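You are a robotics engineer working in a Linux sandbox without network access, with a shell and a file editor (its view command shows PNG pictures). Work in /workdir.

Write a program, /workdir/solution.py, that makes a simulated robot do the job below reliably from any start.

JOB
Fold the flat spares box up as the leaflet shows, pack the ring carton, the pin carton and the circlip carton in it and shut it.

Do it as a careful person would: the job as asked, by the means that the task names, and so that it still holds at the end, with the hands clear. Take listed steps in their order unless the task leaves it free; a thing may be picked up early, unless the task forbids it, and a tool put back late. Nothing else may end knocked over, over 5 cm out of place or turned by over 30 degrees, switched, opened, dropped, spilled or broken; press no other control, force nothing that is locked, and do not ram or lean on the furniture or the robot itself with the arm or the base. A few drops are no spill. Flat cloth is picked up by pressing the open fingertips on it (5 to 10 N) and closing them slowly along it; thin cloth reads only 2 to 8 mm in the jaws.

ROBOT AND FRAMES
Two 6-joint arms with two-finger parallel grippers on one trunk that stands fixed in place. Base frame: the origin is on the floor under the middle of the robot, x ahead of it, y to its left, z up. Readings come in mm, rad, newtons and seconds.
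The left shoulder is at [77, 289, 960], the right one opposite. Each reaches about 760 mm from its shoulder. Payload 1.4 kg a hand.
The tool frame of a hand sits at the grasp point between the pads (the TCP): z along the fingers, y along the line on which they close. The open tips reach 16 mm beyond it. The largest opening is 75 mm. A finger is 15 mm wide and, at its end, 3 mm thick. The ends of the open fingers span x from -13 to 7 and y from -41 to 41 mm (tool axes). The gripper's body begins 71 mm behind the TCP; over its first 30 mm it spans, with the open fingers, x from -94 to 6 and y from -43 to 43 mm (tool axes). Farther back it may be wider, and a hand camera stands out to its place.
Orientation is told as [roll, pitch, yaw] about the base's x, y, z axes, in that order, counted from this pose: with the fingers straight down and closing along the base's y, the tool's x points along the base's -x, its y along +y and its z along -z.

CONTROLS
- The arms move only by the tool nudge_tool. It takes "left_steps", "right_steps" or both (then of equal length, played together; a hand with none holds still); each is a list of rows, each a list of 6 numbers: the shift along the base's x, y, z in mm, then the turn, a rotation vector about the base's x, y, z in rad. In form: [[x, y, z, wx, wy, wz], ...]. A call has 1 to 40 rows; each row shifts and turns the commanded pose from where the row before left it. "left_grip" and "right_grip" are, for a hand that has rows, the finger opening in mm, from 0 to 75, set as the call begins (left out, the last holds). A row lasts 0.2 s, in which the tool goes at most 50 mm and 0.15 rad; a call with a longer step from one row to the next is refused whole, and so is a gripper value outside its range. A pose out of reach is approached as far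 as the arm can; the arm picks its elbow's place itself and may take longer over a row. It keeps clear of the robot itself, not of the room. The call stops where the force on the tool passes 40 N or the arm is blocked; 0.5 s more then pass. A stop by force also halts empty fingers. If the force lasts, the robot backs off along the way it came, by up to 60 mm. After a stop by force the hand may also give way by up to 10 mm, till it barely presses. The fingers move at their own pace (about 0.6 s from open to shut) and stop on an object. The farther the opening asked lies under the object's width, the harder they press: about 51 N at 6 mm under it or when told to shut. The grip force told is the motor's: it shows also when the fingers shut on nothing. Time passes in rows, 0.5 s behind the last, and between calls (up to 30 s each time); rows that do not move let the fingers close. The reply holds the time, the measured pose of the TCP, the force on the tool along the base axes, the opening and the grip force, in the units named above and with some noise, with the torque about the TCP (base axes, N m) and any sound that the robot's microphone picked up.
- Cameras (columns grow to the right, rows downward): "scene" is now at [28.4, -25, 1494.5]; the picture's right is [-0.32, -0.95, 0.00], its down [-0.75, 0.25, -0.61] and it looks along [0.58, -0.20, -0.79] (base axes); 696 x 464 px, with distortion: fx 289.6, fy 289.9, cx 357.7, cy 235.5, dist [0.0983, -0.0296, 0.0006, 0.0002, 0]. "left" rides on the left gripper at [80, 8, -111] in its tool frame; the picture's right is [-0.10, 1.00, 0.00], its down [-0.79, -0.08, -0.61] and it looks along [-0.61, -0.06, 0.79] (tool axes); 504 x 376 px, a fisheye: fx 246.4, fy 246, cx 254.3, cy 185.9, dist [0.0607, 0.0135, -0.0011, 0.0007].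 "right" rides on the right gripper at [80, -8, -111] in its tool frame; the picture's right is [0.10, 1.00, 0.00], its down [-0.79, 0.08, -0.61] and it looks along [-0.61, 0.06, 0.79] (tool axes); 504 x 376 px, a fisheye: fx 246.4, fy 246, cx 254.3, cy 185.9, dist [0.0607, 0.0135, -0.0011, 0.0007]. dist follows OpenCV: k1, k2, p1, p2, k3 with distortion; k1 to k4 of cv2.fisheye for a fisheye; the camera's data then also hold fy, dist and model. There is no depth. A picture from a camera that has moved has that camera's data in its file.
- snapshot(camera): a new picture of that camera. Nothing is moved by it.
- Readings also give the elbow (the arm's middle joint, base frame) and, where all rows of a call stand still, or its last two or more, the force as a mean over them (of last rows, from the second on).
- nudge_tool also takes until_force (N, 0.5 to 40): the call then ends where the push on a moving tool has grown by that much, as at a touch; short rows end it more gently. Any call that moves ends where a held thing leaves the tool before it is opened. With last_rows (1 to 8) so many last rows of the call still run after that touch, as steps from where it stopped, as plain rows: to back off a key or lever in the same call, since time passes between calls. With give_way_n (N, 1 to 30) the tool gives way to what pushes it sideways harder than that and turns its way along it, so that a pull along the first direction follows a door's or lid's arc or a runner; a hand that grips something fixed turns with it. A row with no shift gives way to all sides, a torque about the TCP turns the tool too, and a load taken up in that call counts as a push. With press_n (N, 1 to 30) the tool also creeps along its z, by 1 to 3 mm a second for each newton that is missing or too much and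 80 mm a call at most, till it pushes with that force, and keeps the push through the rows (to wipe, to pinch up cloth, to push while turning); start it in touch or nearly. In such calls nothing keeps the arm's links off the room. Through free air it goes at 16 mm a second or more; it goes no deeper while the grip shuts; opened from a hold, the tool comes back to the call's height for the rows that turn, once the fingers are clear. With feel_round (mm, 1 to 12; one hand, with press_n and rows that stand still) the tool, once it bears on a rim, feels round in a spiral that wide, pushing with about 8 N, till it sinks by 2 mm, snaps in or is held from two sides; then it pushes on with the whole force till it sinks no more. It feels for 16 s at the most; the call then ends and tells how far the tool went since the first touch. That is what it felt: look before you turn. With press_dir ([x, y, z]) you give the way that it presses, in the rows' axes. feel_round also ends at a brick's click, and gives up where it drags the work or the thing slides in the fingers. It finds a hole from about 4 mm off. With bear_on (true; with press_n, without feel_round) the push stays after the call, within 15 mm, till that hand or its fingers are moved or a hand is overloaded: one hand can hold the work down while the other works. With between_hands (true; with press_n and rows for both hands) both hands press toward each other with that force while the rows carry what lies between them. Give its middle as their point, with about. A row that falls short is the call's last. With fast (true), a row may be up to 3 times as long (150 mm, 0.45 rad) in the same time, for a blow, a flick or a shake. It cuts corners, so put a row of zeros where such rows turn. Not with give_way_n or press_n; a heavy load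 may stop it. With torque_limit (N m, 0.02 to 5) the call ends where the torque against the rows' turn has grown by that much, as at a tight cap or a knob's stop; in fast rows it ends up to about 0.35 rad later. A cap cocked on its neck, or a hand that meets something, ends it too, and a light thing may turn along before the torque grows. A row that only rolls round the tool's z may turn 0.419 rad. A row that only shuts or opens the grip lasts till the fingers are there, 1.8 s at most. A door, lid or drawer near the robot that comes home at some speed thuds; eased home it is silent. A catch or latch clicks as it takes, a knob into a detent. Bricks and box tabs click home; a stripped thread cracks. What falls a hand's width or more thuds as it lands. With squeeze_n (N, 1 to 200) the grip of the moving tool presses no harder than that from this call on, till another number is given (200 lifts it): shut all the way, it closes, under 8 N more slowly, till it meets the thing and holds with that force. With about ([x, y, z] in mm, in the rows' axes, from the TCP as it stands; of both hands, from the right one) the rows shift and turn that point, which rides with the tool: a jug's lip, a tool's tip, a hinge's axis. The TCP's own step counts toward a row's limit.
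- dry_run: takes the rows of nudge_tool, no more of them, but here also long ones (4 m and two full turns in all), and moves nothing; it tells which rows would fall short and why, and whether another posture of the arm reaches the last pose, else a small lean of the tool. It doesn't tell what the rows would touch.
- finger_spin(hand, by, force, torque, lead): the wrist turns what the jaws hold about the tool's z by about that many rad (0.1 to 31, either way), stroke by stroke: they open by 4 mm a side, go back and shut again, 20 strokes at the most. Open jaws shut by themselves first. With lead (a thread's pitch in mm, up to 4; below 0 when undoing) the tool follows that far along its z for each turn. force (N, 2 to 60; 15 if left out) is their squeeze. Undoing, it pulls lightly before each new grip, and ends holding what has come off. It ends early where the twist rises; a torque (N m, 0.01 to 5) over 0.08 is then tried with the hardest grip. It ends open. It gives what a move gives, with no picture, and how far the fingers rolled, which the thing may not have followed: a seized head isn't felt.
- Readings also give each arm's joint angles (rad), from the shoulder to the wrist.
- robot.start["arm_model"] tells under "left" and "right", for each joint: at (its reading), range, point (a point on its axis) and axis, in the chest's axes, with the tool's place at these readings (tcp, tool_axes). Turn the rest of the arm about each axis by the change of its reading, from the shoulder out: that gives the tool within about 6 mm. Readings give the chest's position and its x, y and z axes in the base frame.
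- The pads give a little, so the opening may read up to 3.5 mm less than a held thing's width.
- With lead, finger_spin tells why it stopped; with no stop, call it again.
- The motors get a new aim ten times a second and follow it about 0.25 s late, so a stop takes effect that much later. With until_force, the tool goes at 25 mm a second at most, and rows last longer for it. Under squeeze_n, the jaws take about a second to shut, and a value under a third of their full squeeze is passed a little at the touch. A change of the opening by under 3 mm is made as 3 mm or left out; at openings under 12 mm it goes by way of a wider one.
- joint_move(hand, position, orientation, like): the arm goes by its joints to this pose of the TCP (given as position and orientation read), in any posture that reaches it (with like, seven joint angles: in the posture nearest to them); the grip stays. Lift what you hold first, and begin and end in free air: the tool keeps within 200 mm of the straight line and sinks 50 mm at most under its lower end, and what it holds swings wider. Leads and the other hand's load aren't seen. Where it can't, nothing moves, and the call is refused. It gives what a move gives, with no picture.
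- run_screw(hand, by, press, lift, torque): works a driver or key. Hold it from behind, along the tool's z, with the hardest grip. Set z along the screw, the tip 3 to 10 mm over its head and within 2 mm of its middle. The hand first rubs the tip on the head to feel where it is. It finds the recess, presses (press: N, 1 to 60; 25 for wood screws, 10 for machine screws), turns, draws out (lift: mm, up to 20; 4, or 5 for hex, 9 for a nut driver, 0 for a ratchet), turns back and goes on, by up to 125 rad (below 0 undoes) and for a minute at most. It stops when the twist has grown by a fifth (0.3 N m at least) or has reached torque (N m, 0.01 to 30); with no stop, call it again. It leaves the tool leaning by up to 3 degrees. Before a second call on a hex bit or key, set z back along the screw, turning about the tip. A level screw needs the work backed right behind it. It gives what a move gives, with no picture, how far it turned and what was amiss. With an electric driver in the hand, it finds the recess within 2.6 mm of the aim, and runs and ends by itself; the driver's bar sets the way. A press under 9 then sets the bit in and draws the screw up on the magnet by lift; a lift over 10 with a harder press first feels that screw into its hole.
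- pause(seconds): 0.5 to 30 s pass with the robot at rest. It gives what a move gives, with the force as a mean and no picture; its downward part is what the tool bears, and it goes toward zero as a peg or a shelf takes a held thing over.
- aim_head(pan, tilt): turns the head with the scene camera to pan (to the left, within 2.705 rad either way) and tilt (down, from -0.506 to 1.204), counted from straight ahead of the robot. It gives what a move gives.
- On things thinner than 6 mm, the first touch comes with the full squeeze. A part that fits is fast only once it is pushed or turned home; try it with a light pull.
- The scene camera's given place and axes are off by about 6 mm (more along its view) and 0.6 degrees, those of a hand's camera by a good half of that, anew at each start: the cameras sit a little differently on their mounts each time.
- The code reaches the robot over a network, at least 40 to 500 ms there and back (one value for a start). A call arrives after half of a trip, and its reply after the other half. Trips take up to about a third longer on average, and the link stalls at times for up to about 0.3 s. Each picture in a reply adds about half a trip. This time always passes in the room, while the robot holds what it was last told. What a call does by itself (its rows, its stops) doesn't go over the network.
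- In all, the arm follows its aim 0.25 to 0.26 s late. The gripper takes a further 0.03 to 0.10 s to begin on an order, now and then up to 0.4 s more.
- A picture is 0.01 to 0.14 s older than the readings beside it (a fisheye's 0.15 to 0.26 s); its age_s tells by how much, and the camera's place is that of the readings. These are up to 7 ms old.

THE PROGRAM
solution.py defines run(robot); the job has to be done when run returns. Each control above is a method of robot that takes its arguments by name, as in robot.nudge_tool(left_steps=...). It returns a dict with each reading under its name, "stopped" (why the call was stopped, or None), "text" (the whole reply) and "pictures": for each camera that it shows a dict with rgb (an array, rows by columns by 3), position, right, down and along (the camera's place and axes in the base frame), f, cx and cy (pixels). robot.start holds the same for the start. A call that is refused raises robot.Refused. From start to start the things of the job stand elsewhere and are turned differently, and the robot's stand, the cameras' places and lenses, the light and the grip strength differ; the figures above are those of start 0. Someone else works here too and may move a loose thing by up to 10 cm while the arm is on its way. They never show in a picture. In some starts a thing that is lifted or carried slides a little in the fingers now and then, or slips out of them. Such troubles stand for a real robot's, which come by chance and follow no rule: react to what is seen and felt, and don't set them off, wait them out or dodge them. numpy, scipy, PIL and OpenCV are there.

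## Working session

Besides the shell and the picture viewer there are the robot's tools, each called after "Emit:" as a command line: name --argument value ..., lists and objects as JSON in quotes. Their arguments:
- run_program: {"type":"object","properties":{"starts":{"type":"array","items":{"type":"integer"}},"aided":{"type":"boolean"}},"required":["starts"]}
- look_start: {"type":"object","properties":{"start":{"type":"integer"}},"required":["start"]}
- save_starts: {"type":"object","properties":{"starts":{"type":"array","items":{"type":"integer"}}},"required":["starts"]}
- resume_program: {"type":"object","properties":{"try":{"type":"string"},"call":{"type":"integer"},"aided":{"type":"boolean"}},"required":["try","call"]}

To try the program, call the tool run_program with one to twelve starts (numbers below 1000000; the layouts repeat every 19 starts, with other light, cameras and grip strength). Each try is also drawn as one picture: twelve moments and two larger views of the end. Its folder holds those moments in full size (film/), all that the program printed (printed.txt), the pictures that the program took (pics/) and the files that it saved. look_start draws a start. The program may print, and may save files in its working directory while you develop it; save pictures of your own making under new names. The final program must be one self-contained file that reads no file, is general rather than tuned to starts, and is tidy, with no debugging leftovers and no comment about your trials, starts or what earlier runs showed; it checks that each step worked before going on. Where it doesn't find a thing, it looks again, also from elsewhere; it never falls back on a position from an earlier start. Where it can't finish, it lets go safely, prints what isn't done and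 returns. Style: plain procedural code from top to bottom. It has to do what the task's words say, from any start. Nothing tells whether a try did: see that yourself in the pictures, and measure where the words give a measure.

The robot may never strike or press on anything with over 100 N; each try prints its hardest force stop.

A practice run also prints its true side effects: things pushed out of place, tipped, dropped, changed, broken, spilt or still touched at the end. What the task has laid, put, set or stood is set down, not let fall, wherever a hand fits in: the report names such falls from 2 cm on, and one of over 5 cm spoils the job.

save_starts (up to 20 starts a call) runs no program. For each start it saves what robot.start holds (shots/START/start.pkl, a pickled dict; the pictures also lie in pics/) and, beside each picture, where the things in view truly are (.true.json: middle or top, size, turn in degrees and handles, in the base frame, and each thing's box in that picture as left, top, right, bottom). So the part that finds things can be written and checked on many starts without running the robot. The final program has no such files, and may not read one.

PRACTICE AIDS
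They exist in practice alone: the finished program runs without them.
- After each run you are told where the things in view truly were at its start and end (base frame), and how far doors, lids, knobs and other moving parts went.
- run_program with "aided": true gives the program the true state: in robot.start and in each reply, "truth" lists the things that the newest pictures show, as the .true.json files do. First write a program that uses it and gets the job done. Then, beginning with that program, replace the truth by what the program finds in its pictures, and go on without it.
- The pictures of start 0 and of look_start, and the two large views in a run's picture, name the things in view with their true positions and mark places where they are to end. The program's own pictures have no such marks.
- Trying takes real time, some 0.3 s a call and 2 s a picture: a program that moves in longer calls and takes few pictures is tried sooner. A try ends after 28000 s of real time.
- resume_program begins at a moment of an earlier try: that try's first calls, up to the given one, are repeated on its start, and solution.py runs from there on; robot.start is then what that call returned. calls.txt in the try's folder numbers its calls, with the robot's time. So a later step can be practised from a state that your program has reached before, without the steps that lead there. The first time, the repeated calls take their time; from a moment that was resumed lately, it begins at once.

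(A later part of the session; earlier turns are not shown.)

```bash
cd /workdir && ./p "" 200; ls runs/068_start4/pics | tail -30; tail -60 runs/068_start4/calls.txt | cut -c1-200
```

```text
== 068_start4
--- flap at call 440, clock 924
   plan left cost 0.35 total 0.78 at (array([  0., 272.]), 30, np.int64(1), {'back': 15, 'lid': 14, 'flap': 102}) z [ 50. -55. -67.] x [-87. -32. -39.] hold [ 25. -68.] [ 17.  -0. -98.]
 445 r 0.97/107 box 404 95 741.0 y8.6 (396 100 y9) bk 40 flp -9 w+ 90
 450 l 0.97/90 box 404 93 740.7 y8.3 (396 98 y9) bk 40 lid 19 flp -9 w- 89
   grip 2.2 bk 40 lid 19 flp -9 w- 89 w+ 90
    [2.8 1.8 1.9] [-0.1 -0.4  1. ] 2.2 lid 17 flp 25 w- 89 w+ 90
    [1.4 1.5 0.7] [ 0.1 -0.1  0.1] 2.2 lid 17 flp 64 w- 89 w+ 90
    [ 2.6 -1.9  0.4] [-0.2 -0.4  0. ] 1.9 lid 17 flp 102 w- 89 w+ 90
   held lid 17 flp 102 w- 89 w+ 90
   [460] left hand out of reach, approached as far as the arm can: row 10 (row 10: the arm would meet the other arm; short by 12.0 mm and 0.0 rad)
   back lid 23 flp 69 w- 89 w+ 90
   [461] left hand out of reach, approached as far as the arm can: row 1 (row 1: the arm would meet the other arm; short by 32.0 mm and 0.017 rad)
   [462] left hand out of reach, approached as far as the arm can: row 1 (row 1: the arm would meet the other arm; short by 13.0 mm and 0.017 rad)
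 463 l 0.37/61 box 404 93 740.7 y8.3 (394 100 y9) lid 21 flp 59 w- 89 w+ 90
--- up at call 463, clock 960
   plan left cost 0.00 total 1.58 at 0 z [   0.   -0. -100.] x [-100.   -0.   -0.] hold [-50. -69.] [  0.  62. -79.]
   [464] right hand out of reach, approached as far as the arm can: row 1 (row 1: the arm would meet the other arm; short by 20.0 mm and 0.035 rad)
   [466] right hand out of reach, approached as far as the arm can: row 1 (row 1: the arm would meet the other arm; short by 21.0 mm and 0.035 rad)
 468 r 0.02/4 box 404 93 740.7 y8.3 (327 61 y8) bk -31 lid 19 flp 111 w- 89 w+ 90 TILT 32
[-66.5 -75.9  29.2]
 475 l 0.01/5 box 404 93 740.7 y8.3 (298 64 y18) bk -13 lid 14 w+ -9 TILT 36
   [476] stopped in row 9 (left hand): the force on the tool passed its limit at 43 N (the readings are from after the stop); the commanded pose is now the measured one
      82/31 of 340 off [15.1  4.7  3.1] extra 0.0 bk -13 lid 14 w+ -9 TILT 36
      111/113 of 340 off [-17.   -6.1  -4.9] extra -1.0 bk -13 lid 14 w+ -9 TILT 36
      137/142 of 340 off [-4.5 -4.7 -5.4] extra -0.9 bk -13 lid 14 w+ -9 TILT 36
      166/168 of 340 off [-0.8 -3.1 -4.6] extra -0.4 bk -13 lid 16 flp 49 w+ -7 TILT 36
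      197/197 of 340 off [-1.  -2.5 -4.8] extra -0.2 lid 19 flp 49 w+ -2 TILT 36
      229/227 of 340 off [-1.1 -0.7 -4.4] extra -0.4 bk 8 lid 22 flp 49 w+ 3 TILT 36
      259/259 of 340 off [ 1.6  0.2 -3. ] extra -0.7 bk 24 lid 23 flp 49 w+ 12 TILT 36
      289/289 of 340 off [ 4.5  1.4 -2.6] extra -0.8 bk 44 lid 24 flp 49 w+ 19 TILT 36
      319/319 of 340 off [ 4.5  1.8 -2. ] extra -0.9 bk 58 lid 26 flp 49 w+ 32 TILT 36
      340/340 of 340 off [ 4.9  0.9 -1.6] extra -1.0 bk 69 lid 26 flp 49 w+ 36 TILT 36
bk 69 lid 26 w+ 36 TILT 36 [297.0, 61.0, 792.0, 19.0, 36]
--- tuck at call 488, clock 996
 490 r 0.00/3 box 404 93 740.7 y8.3 (311 71 y23) bk 18 lid 20 w+ 9 TILT 46
bk 18 lid 20 w+ 9 TILT 46 [309.0, 71.0, 917.0, 23.0, 46]
Traceback (most recent call last):
  File "solution.py", line 1775, in run
  File "solution.py", line 1998, in tuck
  File "solution.py", line 846, in slide
  File "solution.py", line 778, in follow
<run_path>.Failed: the right hand cannot reach where it is needed
--- fail at call 491, clock 998
508_right.json
508_right.png
513_right.json
513_right.png
518_left.json
518_left.png
521_left.json
521_left.png
526_left.json
526_left.png
527_scene.json
527_scene.png
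531_left.json
531_left.png
536_right.json
536_right.png
543_left.json
543_left.png
545_scene.json
545_scene.png
556_scene.json
556_scene.png
558_right.json
558_right.png
559_scene.json
559_scene.png
432 910.9 s nudge_tool
433 912.3 s nudge_tool
434 912.4 s snapshot
435 914.3 s nudge_tool
436 917.2 s nudge_tool
437 918.6 s nudge_tool
438 922.4 s nudge_tool
439 923.8 s nudge_tool
440 923.9 s snapshot
441 925.1 s nudge_tool
442 926.3 s nudge_tool
443 927.7 s nudge_tool
444 930.3 s nudge_tool
445 930.4 s snapshot
446 931.9 s nudge_tool
447 934.9 s nudge_tool
448 936.3 s nudge_tool
449 939.3 s nudge_tool
450 939.4 s snapshot
451 941.1 s nudge_tool
452 943.5 s nudge_tool
453 943.6 s snapshot
454 946.3 s nudge_tool
455 948.9 s nudge_tool
456 951.6 s nudge_tool
457 955.2 s pause
458 955.3 s snapshot
459 955.4 s snapshot
460 958.1 s nudge_tool
461 959.4 s nudge_tool
462 960.2 s nudge_tool
463 960.2 s snapshot
464 961.4 s nudge_tool
465 963.2 s nudge_tool
466 964.0 s nudge_tool
467 966.8 s nudge_tool
468 966.9 s snapshot
469 968.0 s nudge_tool
470 968.8 s nudge_tool
471 969.6 s nudge_tool
472 970.4 s nudge_tool
473 973.2 s nudge_tool
474 978.0 s nudge_tool
475 978.0 s snapshot
476 980.5 s nudge_tool
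477 980.6 s snapshot
478 982.5 s nudge_tool
479 984.1 s nudge_tool
480 985.7 s nudge_tool
481 987.0 s nudge_tool
482 988.4 s nudge_tool
483 989.8 s nudge_tool
484 991.2 s nudge_tool
485 992.6 s nudge_tool
486 994.0 s nudge_tool
487 995.6 s nudge_tool
488 995.7 s snapshot
489 997.8 s nudge_tool
490 997.8 s snapshot
491 998.0 s snapshot
```

View /workdir/runs/068_start4/film.png

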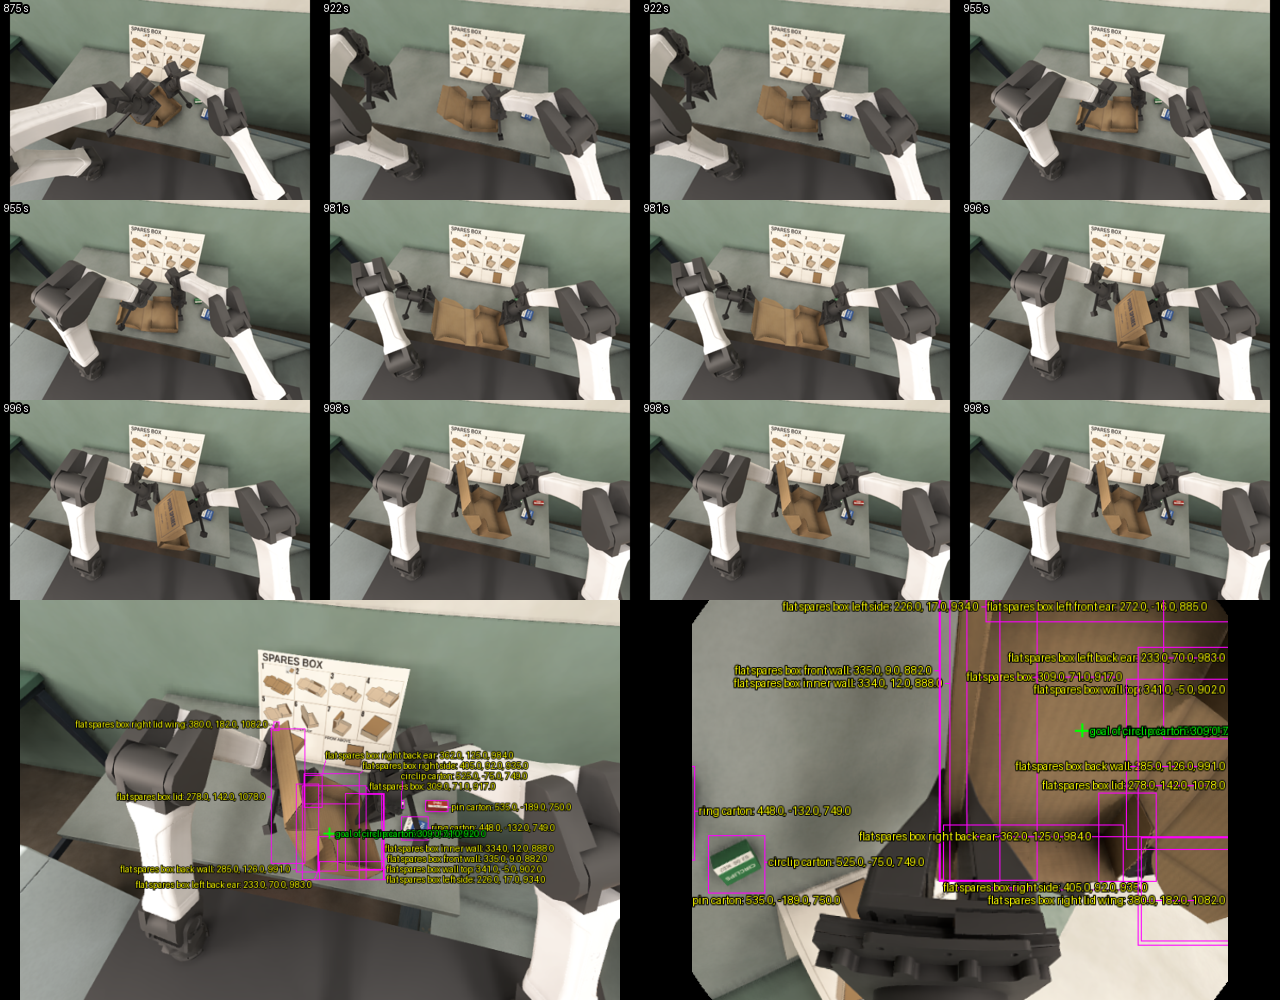

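```bash
cd /workdir && cat src/d_motion.py src/f_plan.py
```

```text
# ---------------------------------------------------------------- moving

ROW_SHIFT, ROW_TURN = 46.0, 0.14
MOST_LEAD = 95.0  # how far the motors' aim may lie beyond the hand before the arm counts as blocked


def lead_joints(job, hand, path, offset=0.0):
    """Aims that make the joints follow path in spite of their friction, and the way each last went."""
    arm = job.arms[hand]
    lag = joint_lag(job, hand, path)
    play = arm_errors(job, hand)[0][5]
    before, way = arm.q + play * arm.way - JOINT_FLEX * joint_strain(job, hand), arm.way.copy()
    aims = []
    for q, dead, push in zip(path, lag, offset + 0 * path):
        way = np.clip(way + (q - before) / 0.0015, -1, 1)
        aims.append(q + way * (dead - play) + push)
        before = q
    return np.array(aims), way


def rows_for(hand, aims):
    """Splits each step between aims so that no row is too long. Returns the number of rows for each step."""
    position, rot = chain(hand, aims)[:2]
    shift = np.linalg.norm(np.diff(position, axis=0), axis=1)
    angle = np.linalg.norm(turn_between(rot[:-1], rot[1:]), axis=1)
    return np.maximum(np.ceil(np.maximum(shift / ROW_SHIFT, angle / ROW_TURN) * 1.04), 1).astype(int)


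def send(job, aims, grips=None, rest=0, **options):
    """Plays joint aims (the same number for each hand named). Returns why it stopped early, or None."""
    aims = {hand: np.vstack([job.arms[hand].aim, a, np.repeat(a[-1:], rest, 0)]) for hand, a in aims.items()}
    parts = np.max([rows_for(hand, a) for hand, a in aims.items()], 0)
    times = np.r_[0, np.concatenate([k + np.arange(1, n + 1) / n for k, n in enumerate(parts)])]
    aims = {hand: np.stack([np.interp(times, np.arange(len(a)), a[:, j]) for j in range(6)], 1)
            for hand, a in aims.items()}
    for first in range(0, len(times) - 1, 40):
        call = dict(options)
        for hand, a in aims.items():
            position, rot = chain(hand, a[first:first + 41])[:2]
            rows = np.hstack([np.diff(position, axis=0), turn_between(rot[:-1], rot[1:])])
            call[hand + "_steps"] = rows.round(6).tolist()
            if first == 0 and grips and grips.get(hand) is not None:
                call[hand + "_grip"] = float(grips[hand])
            job.arms[hand].aim = a[first:first + 41][-1]
        reply = job.robot.nudge_tool(**call)
        take_reply(job, reply)
        if reply["stopped"] or "out of reach" in reply["text"]:
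            for hand in aims:
                job.arms[hand].aim, job.arms[hand].lost = job.arms[hand].q.copy(), 0.03
            return reply["stopped"] or "out of reach"
    return None


def follow(job, paths, grips=None, rest=0, free=False, pushes=None, beside=None, **options):
    """Moves true hands through poses, one for each row. With free, nothing touches them at the end."""
    aims, ways, starts = dict(beside or {}), {}, {}
    for hand, (positions, rots) in paths.items():
        q, room = motor_joints(job, hand, positions, rots)
        if room.min() < -0.03:
            raise Failed(f"the {hand} hand cannot reach where it is needed")
        offset = push_offset(hand, q, pushes[hand]) if pushes and hand in pushes else 0.0
        aims[hand], ways[hand] = lead_joints(job, hand, q, offset)
        lead = np.linalg.norm(chain(hand, aims[hand])[0] - chain(hand, q)[0], axis=1, keepdims=True)
        aims[hand] = aims[hand] - offset * np.maximum(1 - MOST_LEAD / lead, 0)
        aims[hand] = np.clip(aims[hand], JOINT_LOW + 0.005, JOINT_HIGH - 0.005)
        starts[hand] = np.vstack([job.arms[hand].q, q])
    stopped = send(job, aims, grips, rest, **options)
    for hand in paths:
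        job.arms[hand].way = ways[hand]
        if free and not stopped:
            learn_lag(job, hand, starts[hand])
    return stopped


def learn_lag(job, hand, path):
    """After a free move, corrects the aim that the robot is thought to hold, by where the joints came to rest."""
    arm = job.arms[hand]
    went = np.array([(path[-1] - path[k]) * arm.way for k in range(max(len(path) - 4, 0), len(path) - 1)]).max(0)
    clear = went > 0.006 + 2 * (arm.lost > 0.01) * JOINT_LAG
    lag = joint_lag(job, hand, arm.q)
    miss = (arm.aim - arm.q - arm.way * lag) * clear
    gain = arm.lost ** 2 / (arm.lost ** 2 + 0.003 ** 2)
    arm.aim = arm.aim - gain * miss
    arm.lag_scale = np.clip(arm.lag_scale + 0.08 * (1 - gain) * miss * arm.way / lag, 0.6, 1.6)
    arm.lost = np.hypot(np.sqrt(1 - gain * clear) * arm.lost, 0.0005)


def push_offset(hand, q, pushes):
    """How far beyond q the joints have to be aimed for the fingertips to press with these forces (N).

    Three more columns, if there are any, give a moment (N mm).
    """
    pushes = np.asarray(pushes, float)[..., None, :]
    position, rot, points, axes = chain(hand, q)
    torques = (np.cross(axes, (position + rot @ TIP)[..., None, :] - points) * pushes[..., :3]).sum(-1)
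    if pushes.shape[-1] > 3:
        torques = torques + (axes * pushes[..., 3:]).sum(-1)
    return torques / 1000 * (1 / JOINT_STIFFNESS + JOINT_FLEX)


def line(start, end, step=25.0, tip=TIP, rows=None):
    """Poses from start (left out) to end that move the point tip along a straight line."""
    a, b = place(start, tip), place(end, tip)
    rotvec = turn_between(start[1], end[1])
    rows = rows or int(max(np.linalg.norm(b - a) / step, np.linalg.norm(rotvec) / min(step / 220, 0.11))) + 1
    share = np.arange(1, rows + 1)[:, None] / rows
    rots = turn(share * rotvec) @ start[1]
    return a + share * (b - a) - rots @ tip, rots


def at_tip(point, rot, tip=TIP):
    return np.asarray(point, float) - rot @ tip, rot


def joined(*paths):
    return np.concatenate([p[0] for p in paths]), np.concatenate([p[1] for p in paths])


def settle(job, hand, pose, tip=TIP, within=1.2, tries=4):
    """Corrects a free hand till the point tip is where pose puts it."""
    for _ in range(tries):
        if np.linalg.norm(tip_place(job, hand, tip) - place(pose, tip)) < within:
            break
        follow(job, {hand: line(tool_pose(job, hand), pose, tip=tip, rows=1)}, free=True)


def slide(job, hand, pose, step=25.0, grip=None, tip=TIP, free=True, **options):
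    return follow(job, {hand: line(tool_pose(job, hand), pose, step, tip)}, {hand: grip}, free=free, **options)


def swing(job, goals, grips=None, rest=0):
    """Moves hands by their joints to true poses."""
    ends = {hand: motor_joints(job, hand, *pose)[0] for hand, pose in goals.items()}
    rows = max(int(max(np.abs(q - job.arms[hand].q).max() / 0.11,
                       np.linalg.norm(goals[hand][0] - tool_pose(job, hand)[0]) / 38)) for hand, q in ends.items()) + 2
    share = np.sin(np.arange(1, rows + 1)[:, None] / rows * 1.2) / np.sin(1.2)
    paths = {hand: true_chain(job, hand, job.arms[hand].q + share * (q - job.arms[hand].q), 0.0)[:2]
             for hand, q in ends.items()}
    return follow(job, paths, grips, rest, free=True)


def hand_rotation(heading, lean, lean_heading=None):
    """The fingers' tips lean toward lean_heading; upright, the camera looks toward heading."""
    lean_heading = heading if lean_heading is None else lean_heading
    return spin(2, lean_heading) @ spin(1, -np.asarray(lean)) @ spin(2, heading - np.asarray(lean_heading)) @ DOWN


def bearing(hand, point):
    return np.arctan2(point[1] - ARM_BASE[hand][1], point[0] - ARM_BASE[hand][0])


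def park_pose(hand):
    side = np.sign(ARM_BASE[hand][1])
    return np.array([290.0, side * 450, 985.0]), hand_rotation(side * 0.55, 0.15)


# ---------------------------------------------------------------- keeping clear

FINGER_BALLS = np.array([[x, y, z, r] for xs, y, z, r in (
    ((-4, 3), 1.4, 13, 3), ((-8.5, -2.5, 3.5), 1.9, 7, 3.5), ((-13.5, -5.5, 3), 3, 0, 4.5),
    ((-20.5, -9, 2.5), 4.2, -9, 5.5), ((-28, -13, 2), 5.8, -20, 7), ((-39.5, -19.5, 0.5), 8.3, -34, 9.5),
    ((-63, -42, -21, -1.5), 12, -51, 13)) for x in xs])
BODY_BALLS = np.array([[x, y, -79, 18] for x in (-78, -52, -26, -1) for y in (-31, 0, 31)]
                      + [[-44, 0, z, 36] for z in (-115, -150, -180)]
                      + [[88, 0, -122, 32], [50, 0, -120, 13], [22, 0, -120, 16]])
# Rows: the joint at which a link begins, a share of its length, the radius, and a shift along the wrist's axis.
LINK_BALLS = np.array([[3, 1, 32, 85], [3, 1, 33, 45], [3, 0.5, 42, 0], [3, 0, 45, 0], [2, 0.85, 42, 0],
                       [2, 0.65, 45, 0], [2, 0.45, 50, 0], [2, 0.22, 60, 0], [2, 0, 68, 0], [1, 0.7, 48, 0],
                       [1, 0.45, 48, 0]])
RADII = np.concatenate([FINGER_BALLS[:, 3], FINGER_BALLS[:, 3], BODY_BALLS[:, 3], LINK_BALLS[:, 2]])
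FINGER_SIDE = np.repeat([1, -1, 0], [len(FINGER_BALLS)] * 2 + [len(BODY_BALLS) + len(LINK_BALLS)])
NEAR_TIP = np.concatenate([FINGER_BALLS[:, 2] > -12] * 2 + [np.zeros(len(BODY_BALLS) + len(LINK_BALLS), bool)])
CAMERA_BALL = 2 * len(FINGER_BALLS) + len(BODY_BALLS) - 3
COARSE = ~NEAR_TIP | (RADII == 4.5)
SHELF_MIDDLE, SHELF_HALF = np.array([0.0, 0.0, 852.0]), np.array([168.0, 425.0, 28.0])


def turned(rot, points):
    return np.einsum("...ij,nj->...ni", rot, points)


def arm_balls(hand, q, position, rot, opening):
    """Middles of the balls that cover a hand at these poses, and its arm."""
    fingers = [FINGER_BALLS[:, :3] * [1, side, 1] for side in (1, -1)]
    spread = (rot[..., 1] * np.asarray(opening)[..., None] / 2)[..., None, :] * FINGER_SIDE[:-len(LINK_BALLS), None]
    points, axes = chain(hand, q)[2:]
    first, share = LINK_BALLS[:, 0].astype(int), LINK_BALLS[:, 1:2]
    links = points[..., first, :] * (1 - share) + points[..., first + 1, :] * share + axes[..., 4:5, :] * LINK_BALLS[:, 3:]
    return np.concatenate([position[..., None, :] + spread + turned(rot, np.vstack(fingers + [BODY_BALLS[:, :3]])), links], -2)


def present_balls(job, hand):
    arm = job.arms[hand]
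    return arm_balls(hand, arm.q, *tool_pose(job, hand), arm.opening)


def table_height(job):
    return job.x[2] - HALF_CARD


def shelf_gaps(balls):
    gaps = np.linalg.norm(np.maximum(np.abs(balls - SHELF_MIDDLE) - SHELF_HALF, 0), axis=-1) - RADII - 6
    gaps[..., -2:] = np.inf
    return gaps


def room_gaps(job, balls):
    """Each ball's distance from the table, the robot's shelf, the leaflet and the loose cartons."""
    gaps = np.minimum(shelf_gaps(balls) + RADII, job.leaflet[1] - balls @ job.leaflet[0])
    for middle, radius in job.obstacles.values():
        gaps = np.minimum(gaps, np.linalg.norm(balls - middle, axis=-1) - radius)
    own_arm = np.linalg.norm(balls[..., -6:, :] - balls[..., CAMERA_BALL, None, :], axis=-1) - RADII[-6:]
    gaps[..., CAMERA_BALL] = np.minimum(gaps[..., CAMERA_BALL], own_arm.min(-1, initial=999))
    return np.minimum(gaps, np.where(NEAR_TIP, np.inf, balls[..., 2] - table_height(job))) - RADII


def card_gaps(poses, balls, touched=(), touching=NEAR_TIP):
    """Each ball's distance from the box. Balls marked in touching may meet the touched and the flat panels."""
    gaps = np.full(balls.shape[:-1], np.inf)
    near = balls[..., :-len(LINK_BALLS) + 5, :]
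    part = gaps[..., :near.shape[-2]]
    for panel, pose in zip(PANELS, poses):
        distance = panel_distance(panel, pose, near)
        if "~" + panel.name in touched:
            continue
        elif panel.name in touched:
            distance = np.where(touching[:near.shape[-2]], np.inf, distance)
        elif pose[1][2, 2] > 0.998:
            distance = np.where(NEAR_TIP[:near.shape[-2]], np.inf, distance)
        np.minimum(part, distance, out=part)
    return gaps - RADII


def arms_gap(balls, others):
    """Least distance of each set of balls from the sets of the other arm."""
    a = balls[..., COARSE, :].astype(np.float32)
    b = others[..., COARSE, :].reshape(-1, 3).astype(np.float32)
    squares = (a * a).sum(-1)[..., None] + (b * b).sum(-1) - 2 * a @ b.T
    gaps = np.sqrt(np.maximum(squares, 0)) - np.resize(RADII[COARSE], len(b)).astype(np.float32)
    return (gaps.min(-1) - RADII[COARSE]).min(-1)


def present_panels(job):
    return panel_poses(box_pose(job.x), job.x[FOLDS])


def crowding(gap, least, ample):
    """A cost that is 0 for an ample gap, 1 for the least that will do, and soon far more below it."""
    short = np.maximum(ample - gap, 0) / (ample - least)
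    return short ** 2 + 30 * np.maximum(short - 1, 0)


def aimed_balls(hand, q, forces, opening):
    """The balls where the motors aim while they push, which the robot keeps clear of itself, and the joints' room."""
    aims = q + push_offset(hand, q, forces)
    return arm_balls(hand, aims, *chain(hand, aims)[:2], opening), np.minimum(aims - JOINT_LOW, JOINT_HIGH - aims).min(-1)


def path_costs(job, hand, positions, rots, opening, stages, forces, touched=(), touching=NEAR_TIP):
    """Rates candidate paths (first axis). stages has the panels' poses at each step (second axis)."""
    q, room = motor_joints(job, hand, positions, rots)
    costs = crowding(room.min(1), 0.06, 0.35) + 40 * (np.abs(np.diff(q, axis=1)) > 1.2).any((1, 2))
    keep = np.flatnonzero(costs < 6)
    balls = arm_balls(hand, q[keep], positions[keep], rots[keep], opening)
    gaps = room_gaps(job, balls)
    for k, poses in enumerate(stages):
        gaps[:, k] = np.minimum(gaps[:, k], card_gaps(poses, balls[:, k], touched, touching))
    costs = costs[keep] + crowding((gaps / np.where(FINGER_SIDE != 0, 1.0, 2.0)).min((1, 2), initial=99), 3, 10)
    keep, balls, costs = keep[costs < 8], balls[costs < 8], costs[costs < 8]
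    aimed, room = aimed_balls(hand, q[keep], np.broadcast_to(forces, q.shape[:2] + np.shape(forces)[-1:])[keep], opening)
    costs += crowding(room.min(1), 0.03, 0.12) + crowding(shelf_gaps(aimed).min((1, 2), initial=99), 6, 22)
    costs += crowding(MOST_LEAD - np.linalg.norm(aimed[..., 0, :] - balls[..., 0, :], axis=-1).max(1, initial=0), 0, 25)
    costs += job.variety * job.random.random(len(costs))
    return SimpleNamespace(keep=keep, costs=costs, balls=balls, aimed=aimed)


def hand_gaps(job, hand, q, opening, poses):
    """The balls of a free hand at these joint positions, and its clearance at each."""
    position, rot = true_chain(job, hand, q, 0.0)[:2]
    balls = arm_balls(hand, q, position, rot, opening)
    gaps = np.minimum(room_gaps(job, balls), card_gaps(poses, balls)).min(1)
    gaps = np.minimum(gaps, (balls[:, NEAR_TIP, 2].min(1) - table_height(job) - 6))
    other = job.arms[OTHER[hand]]
    aimed = aimed_balls(OTHER[hand], other.aim, np.zeros(3), other.opening)[0]
    return balls, np.minimum(gaps, arms_gap(balls, np.array([present_balls(job, OTHER[hand]), aimed])) - 12)


def random_step(job, hand, q):
    """Joint positions near q, more often higher up and nearer to where the hand parks."""
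    random = job.random
    position, rot = true_chain(job, hand, q, 0.0)[:2]
    home = motor_joints(job, hand, *park_pose(hand))[0]
    way = (EZ * random.uniform(0.2, 1) + unit((ARM_BASE[hand] - position) * [1, 1, 0]) * random.uniform(0, 0.7)
           + random.normal(0, 0.35, 3) * [1, 1, 0])
    step, room = motor_joints(job, hand, position + random.uniform(20, 110) * way, rot)
    if room < 0.03 or random.random() < 0.3:
        step = q + (home - q) * random.uniform(0, 0.5, 6) + random.normal(0, 0.08, 6) - [0, 0.1, 0, 0, 0, 0]
    return np.clip(step, JOINT_LOW + [0.05, 0.05, 0.45, 0.05, 0.05, 0.05], JOINT_HIGH - 0.05)


def find_route(job, hand, goal, opening):
    """Joint positions through which the hand gets clear of everything to the joints goal."""
    start, poses = job.arms[hand].q, present_panels(job)
    ends, end_gaps = hand_gaps(job, hand, np.array([start, goal]), opening, poses)

    def clear(a, b, slack):
        balls, gaps = hand_gaps(job, hand, np.linspace(a, b, int(np.abs(b - a).max() / 0.04) + 2), opening, poses)
        need = np.linalg.norm(balls[:, None] - ends, axis=-1).max(-1) * 0.2 + np.minimum(end_gaps, 15) - 3
        return (gaps >= np.minimum(need.min(1), 18) - slack).all()

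    trees, route = ([[start]], [[goal]]), [start, goal]
    for attempt in range(1200):
        slack = attempt / 100
        if attempt == 0 and clear(start, goal, slack):
            break
        tree, other = trees[attempt % 2], trees[1 - attempt % 2]
        branch = tree[job.random.integers(len(tree))]
        step = random_step(job, hand, branch[-1])
        if clear(branch[-1], step, slack):
            tree.append(branch + [step])
            meeting = other[job.random.integers(len(other) // 2, len(other))]
            if clear(step, meeting[-1], slack):
                route = (tree[-1] + meeting[::-1])[::1 - 2 * (attempt % 2)]
                break
    else:
        raise Failed(f"no clear way was found for the {hand} hand")
    short = [0]
    while short[-1] < len(route) - 1:
        short.append(next((k for k in range(len(route) - 1, short[-1] + 1, -1)
                           if clear(route[short[-1]], route[k], slack)), short[-1] + 1))
    return [route[k] for k in short]


def travel(job, hand, pose, grip=None, speed=1.0):
    """Takes a free hand to a pose by a clear route."""
    goal, room = motor_joints(job, hand, *pose)
    if room < -0.03:
        raise Failed(f"the {hand} hand cannot reach where it is needed")
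    opening = job.arms[hand].opening
    route = find_route(job, hand, goal, opening if grip is None else max(grip, opening))
    fine = np.concatenate([np.linspace(a, b, 30) for a, b in zip(route, route[1:])])
    tips = chain(hand, fine)[0]
    length = np.r_[0, np.cumsum(np.maximum(np.abs(np.diff(fine, axis=0)).max(1) / 0.1,
                                           np.linalg.norm(np.diff(tips, axis=0), axis=1) / 34) + 1e-6)] / speed
    share = np.sin(np.linspace(0, 1.25, int(length[-1] * 1.2) + 3)[1:]) / np.sin(1.25)
    q = np.stack([np.interp(share * length[-1], length, fine[:, j]) for j in range(6)], 1)
    if follow(job, {hand: true_chain(job, hand, q, 0.0)[:2]}, {hand: grip}, free=True):
        raise Failed(f"the {hand} hand met something on its way")


def stand_off(job, hand, distance=30.0):
    """Draws a hand back from what it touches."""
    arm = job.arms[hand]
    if arm.holds is not None and arm.holds[2] == 24:
        send(job, {hand: arm.q[None]}, rest=1)
        send(job, {hand: arm.q[None]}, {hand: PINCH_OPENING}, rest=2, squeeze_n=200)
        distance = max(distance, 45)
    position, rot = tool_pose(job, hand)
    arm.holds = None
    for way in (EZ - 0.6 * rot[:, 2], EZ + unit((ARM_BASE[hand] - position) * [1, 1, 0]), -rot[:, 2]):
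        goal = (position + distance * unit(way), rot)
        if motor_joints(job, hand, *goal)[1] > 0:
            break
    follow(job, {hand: line((position, rot), goal, 12)}, free=True)


def park(job, hand):
    if job.arms[hand].holds is not None:
        stand_off(job, hand)
    if np.linalg.norm(tool_pose(job, hand)[0] - park_pose(hand)[0]) > 40:
        travel(job, hand, park_pose(hand))


# ---------------------------------------------------------------- holding the box down

HOLD_FORCE = 16.0
HOLD_SPOTS = {"floor": grid_points([-64, -32, 0, 32, 64], [-40, -20, 0, 20, 40], [HALF_CARD]),
              "front": grid_points([-50, -25, 0, 25, 50], [-68], [24]),
              "rim": grid_points([-50, -25, 0, 25, 50], [-69], [49.6])}
FRONT_PANELS = ("front", "rim", "inner", "front ear-", "front ear+")
PINCH_OPENING = 38.0


def claw_points(opening, sides=(1, -1)):
    """Points along the edges of the fingers' ends."""
    z = np.r_[np.arange(16, 6, -0.5), np.arange(6, -26, -1.5)]
    back, front, thick = (np.interp(-z, -FINGER[:, 0], FINGER[:, k]) for k in (1, 2, 3))
    edges = [np.stack([x, y, z], 1) for x in (back, front) for y in (0 * thick, thick)]
    edges += [np.array([[x, y, 16] for x in np.linspace(-5, 6, 12) for y in (0, 1.25, 2.5)])]
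    return np.vstack([(np.vstack(edges) + [0, opening / 2, 0]) * [1, side, 1] for side in sides])


def lowest_point(rot, opening=0.0):
    """The tool's point that is lowest at each of these rotations."""
    points = claw_points(opening)
    points = points[points[:, 2] == 16]
    return points[turned(rot, points)[..., 2].argmin(-1)]


def hold_choices(job, hand, support, stages):
    """Ways in which the hand could press on the floor, or pinch the front wall, while the box goes through stages."""
    spots = HOLD_SPOTS[support]
    point = in_box(job, spots)
    if support == "floor":
        toward = bearing(hand, point.mean(0))
        twist, lean, sideways = grid_points([-1.5, -1, -0.5, 0, 0.5, 1, 1.5], [0, 0.2, 0.4, 0.55, 0.7, 0.85],
                                            [-0.5, -0.25, 0, 0.25, 0.5]).T
        rots = hand_rotation(toward + twist, np.hypot(lean, sideways), toward + np.arctan2(sideways, lean))
        square = tool_choices(box_heading(job, EY), [-24, -12, 0, 12, 24], np.arange(-36, 37, 12), [90, 270])
        rots, twist = np.concatenate([rots, square]), np.r_[twist, np.ones(len(square))]
        opening, force, touched, awkward = 0, HOLD_FORCE, (), 0.03 * twist ** 2
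    elif support == "rim":
        rots = tool_choices(box_heading(job, EY), [14, 22, 30, 38], np.arange(-36, 37, 12), [90, 270])
        opening, force, touched, awkward = 0, HOLD_FORCE, FRONT_PANELS, 0
    else:
        rots = tool_choices(box_heading(job, EY), [0], np.arange(-40, 41, 10), [90, 270])
        opening, force, touched, awkward = PINCH_OPENING, HOLD_FORCE / 2, FRONT_PANELS, 0
    positions = point[:, None] - np.einsum("nij,nj->ni", rots, lowest_point(rots))
    spot, pick = np.divmod(np.arange(len(spots) * len(rots)), len(rots))
    rated = path_costs(job, hand, positions.reshape(-1, 1, 3), rots[pick][:, None], opening, stages[:1], -force * EZ,
                       touched, FINGER_SIDE != 0)
    spot, pick = spot[rated.keep], pick[rated.keep]
    choices = SimpleNamespace(spots=spots[spot], rots=rots[pick], balls=rated.balls[:, 0], aimed=rated.aimed[:, 0],
                              costs=rated.costs + 0.4 + (1 + rots[:, 2, 2] + awkward)[pick])
    arm = job.arms[hand]
    if arm.holds is not None and np.linalg.norm(spots - arm.holds, axis=1).min() < 1:
        present = dict(spots=arm.holds, rots=np.zeros((3, 3)), balls=present_balls(job, hand), costs=job.variety,
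                       aimed=aimed_balls(hand, arm.aim, np.zeros(3), 0)[0])
        for key, value in present.items():
            setattr(choices, key, np.concatenate([getattr(choices, key), [value]]))
    gaps = np.min([card_gaps(poses, choices.balls, touched, FINGER_SIDE != 0).min(-1, initial=99) for poses in stages], 0)
    choices.costs += crowding(gaps, 4, 14)
    return choices


def hold_strain(job, spots, points, forces):
    """How near the floor, held at each of the spots, comes to tipping or turning under forces at points."""
    box = box_pose(job.x)
    points, forces = local(box, points), forces @ box[1]
    down = HOLD_FORCE - forces[:, 2]
    centres = (HOLD_FORCE * spots[:, None] - forces[:, 2:] * points + forces * points[:, 2:]) / down[:, None]
    twists = np.cross(points - spots[:, None], forces)[..., 2] / down
    return (crowding(-outside(PANELS[0], centres).max(1), 5, 45)
            + 0.5 * (np.abs(twists).max(1) / 20) ** 2)


def best_few(rated, count):
    """Indices into rated of its cheapest candidates whose hands lie well apart."""
    costs, picks = rated.costs.copy(), []
    body = rated.balls[:, rated.balls.shape[1] // 2, [CAMERA_BALL, CAMERA_BALL - 1]].reshape(len(costs), 6)
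    while len(picks) < count and len(costs) and costs.min() < 10:
        picks.append(costs.argmin())
        costs[np.linalg.norm(body - body[picks[-1]], axis=1) < 75] = np.inf
    return picks


def pair_up(job, options, support, stages):
    """Picks the best of the working hand's options that leaves the other hand a way to hold the support down."""
    choices, best = {}, None
    for option in sorted(options, key=lambda o: o.cost):
        if best and option.cost >= best.total:
            break
        helper = OTHER[option.hand]
        if support is None:
            other = job.arms[helper]
            option.hold_rot = np.zeros((3, 3))
            option.total = (option.cost + crowding(arms_gap(present_balls(job, helper), option.balls), 20, 50)
                            + crowding(arms_gap(aimed_balls(helper, other.aim, np.zeros(3), other.opening)[0], option.aimed), 14, 30))
            best = option if best is None or option.total < best.total else best
            continue
        if helper not in choices:
            choices[helper] = hold_choices(job, helper, support, stages)
        holds = choices[helper]
        if len(holds.costs) == 0:
            continue
        costs = holds.costs + (support == "floor") * hold_strain(job, holds.spots, option.points, option.forces)
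        order = np.argsort(costs)[:600]
        costs = costs[order] + crowding(arms_gap(holds.balls[order], option.balls), 20, 50)
        order, costs = order[np.argsort(costs)[:150]], np.sort(costs)[:150]
        costs += crowding(arms_gap(holds.aimed[order], option.aimed), 14, 30)
        option.total = option.cost + costs.min()
        pick = order[costs.argmin()]
        option.spot, option.hold_rot = holds.spots[pick], holds.rots[pick]
        if best is None or option.total < best.total:
            best = option
    if best is None or best.total > 14:
        raise Failed("the hands cannot both get at the box")
    return best


def press_down(job, hand, spot, rot):
    """Holds the box down with the shut fingers of one hand."""
    tip = lowest_point(rot)
    if job.arms[hand].holds is not None:
        stand_off(job, hand)
    travel(job, hand, at_tip(in_box(job, spot) + 22 * EZ, rot, tip), 0)
    if spot[2] > HALF_CARD:
        glance(job, hand)
        settle(job, hand, at_tip(in_box(job, spot) + 16 * EZ, rot, tip), tip)
    path = line(tool_pose(job, hand), at_tip(in_box(job, spot), rot, tip), tip=tip, rows=4)
    path = joined(path, *[(path[0][-1:], path[1][-1:])] * 7)
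    job.arms[hand].holds = spot
    if follow(job, {hand: path}, pushes={hand: -HOLD_FORCE * np.array([0, 0, 0, 0.03, 0.08, 0.15, 0.3, 0.5, 0.7, 0.87, 1])[:, None] * EZ}):
        raise Failed(f"the {hand} hand could not hold the box down")
    job.arms[hand].hold_aim = job.arms[hand].aim.copy()


def pinch_front(job, hand, spot, rot):
    """Holds the box by its front wall."""
    tip = lowest_point(rot) * [1, 0, 1]
    if job.arms[hand].holds is not None:
        stand_off(job, hand)
    pose = at_tip(in_box(job, spot), rot, tip)
    travel(job, hand, (pose[0] - rot[:, 2] * 45 / -rot[2, 2], rot), PINCH_OPENING)
    glance(job, hand)
    pose = at_tip(in_box(job, spot), rot, tip)
    slide(job, hand, pose, 12)
    job.arms[hand].holds = spot
    send(job, {hand: job.arms[hand].aim[None]}, {hand: 0}, rest=5, squeeze_n=32)
    if not 5 < job.arms[hand].opening < 14:
        raise Failed(f"the {hand} hand missed the front wall")
    through(job, hand, [tool_pose(job, hand)[0] - EZ] * 4, rot, np.zeros(3), np.outer([0.1, 0.2, 0.35, 0.5], -HOLD_FORCE * EZ))
    job.arms[hand].hold_aim = job.arms[hand].aim.copy()


def take_hold(job, plan):
    """Puts the helping hand where the plan wants it, if it is not there yet."""
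    helper = OTHER[plan.hand]
    if job.arms[plan.hand].holds is not None:
        stand_off(job, plan.hand)
    if plan.hold_rot.any():
        pose = at_tip(in_box(job, plan.spot), plan.hold_rot)
        balls = arm_balls(helper, motor_joints(job, helper, *pose)[0], *pose, 0)
        if arms_gap(balls, present_balls(job, plan.hand)) < 45:
            park(job, plan.hand)
        (pinch_front if plan.spot[2] == 24 else press_down)(job, helper, plan.spot, plan.hold_rot)
```

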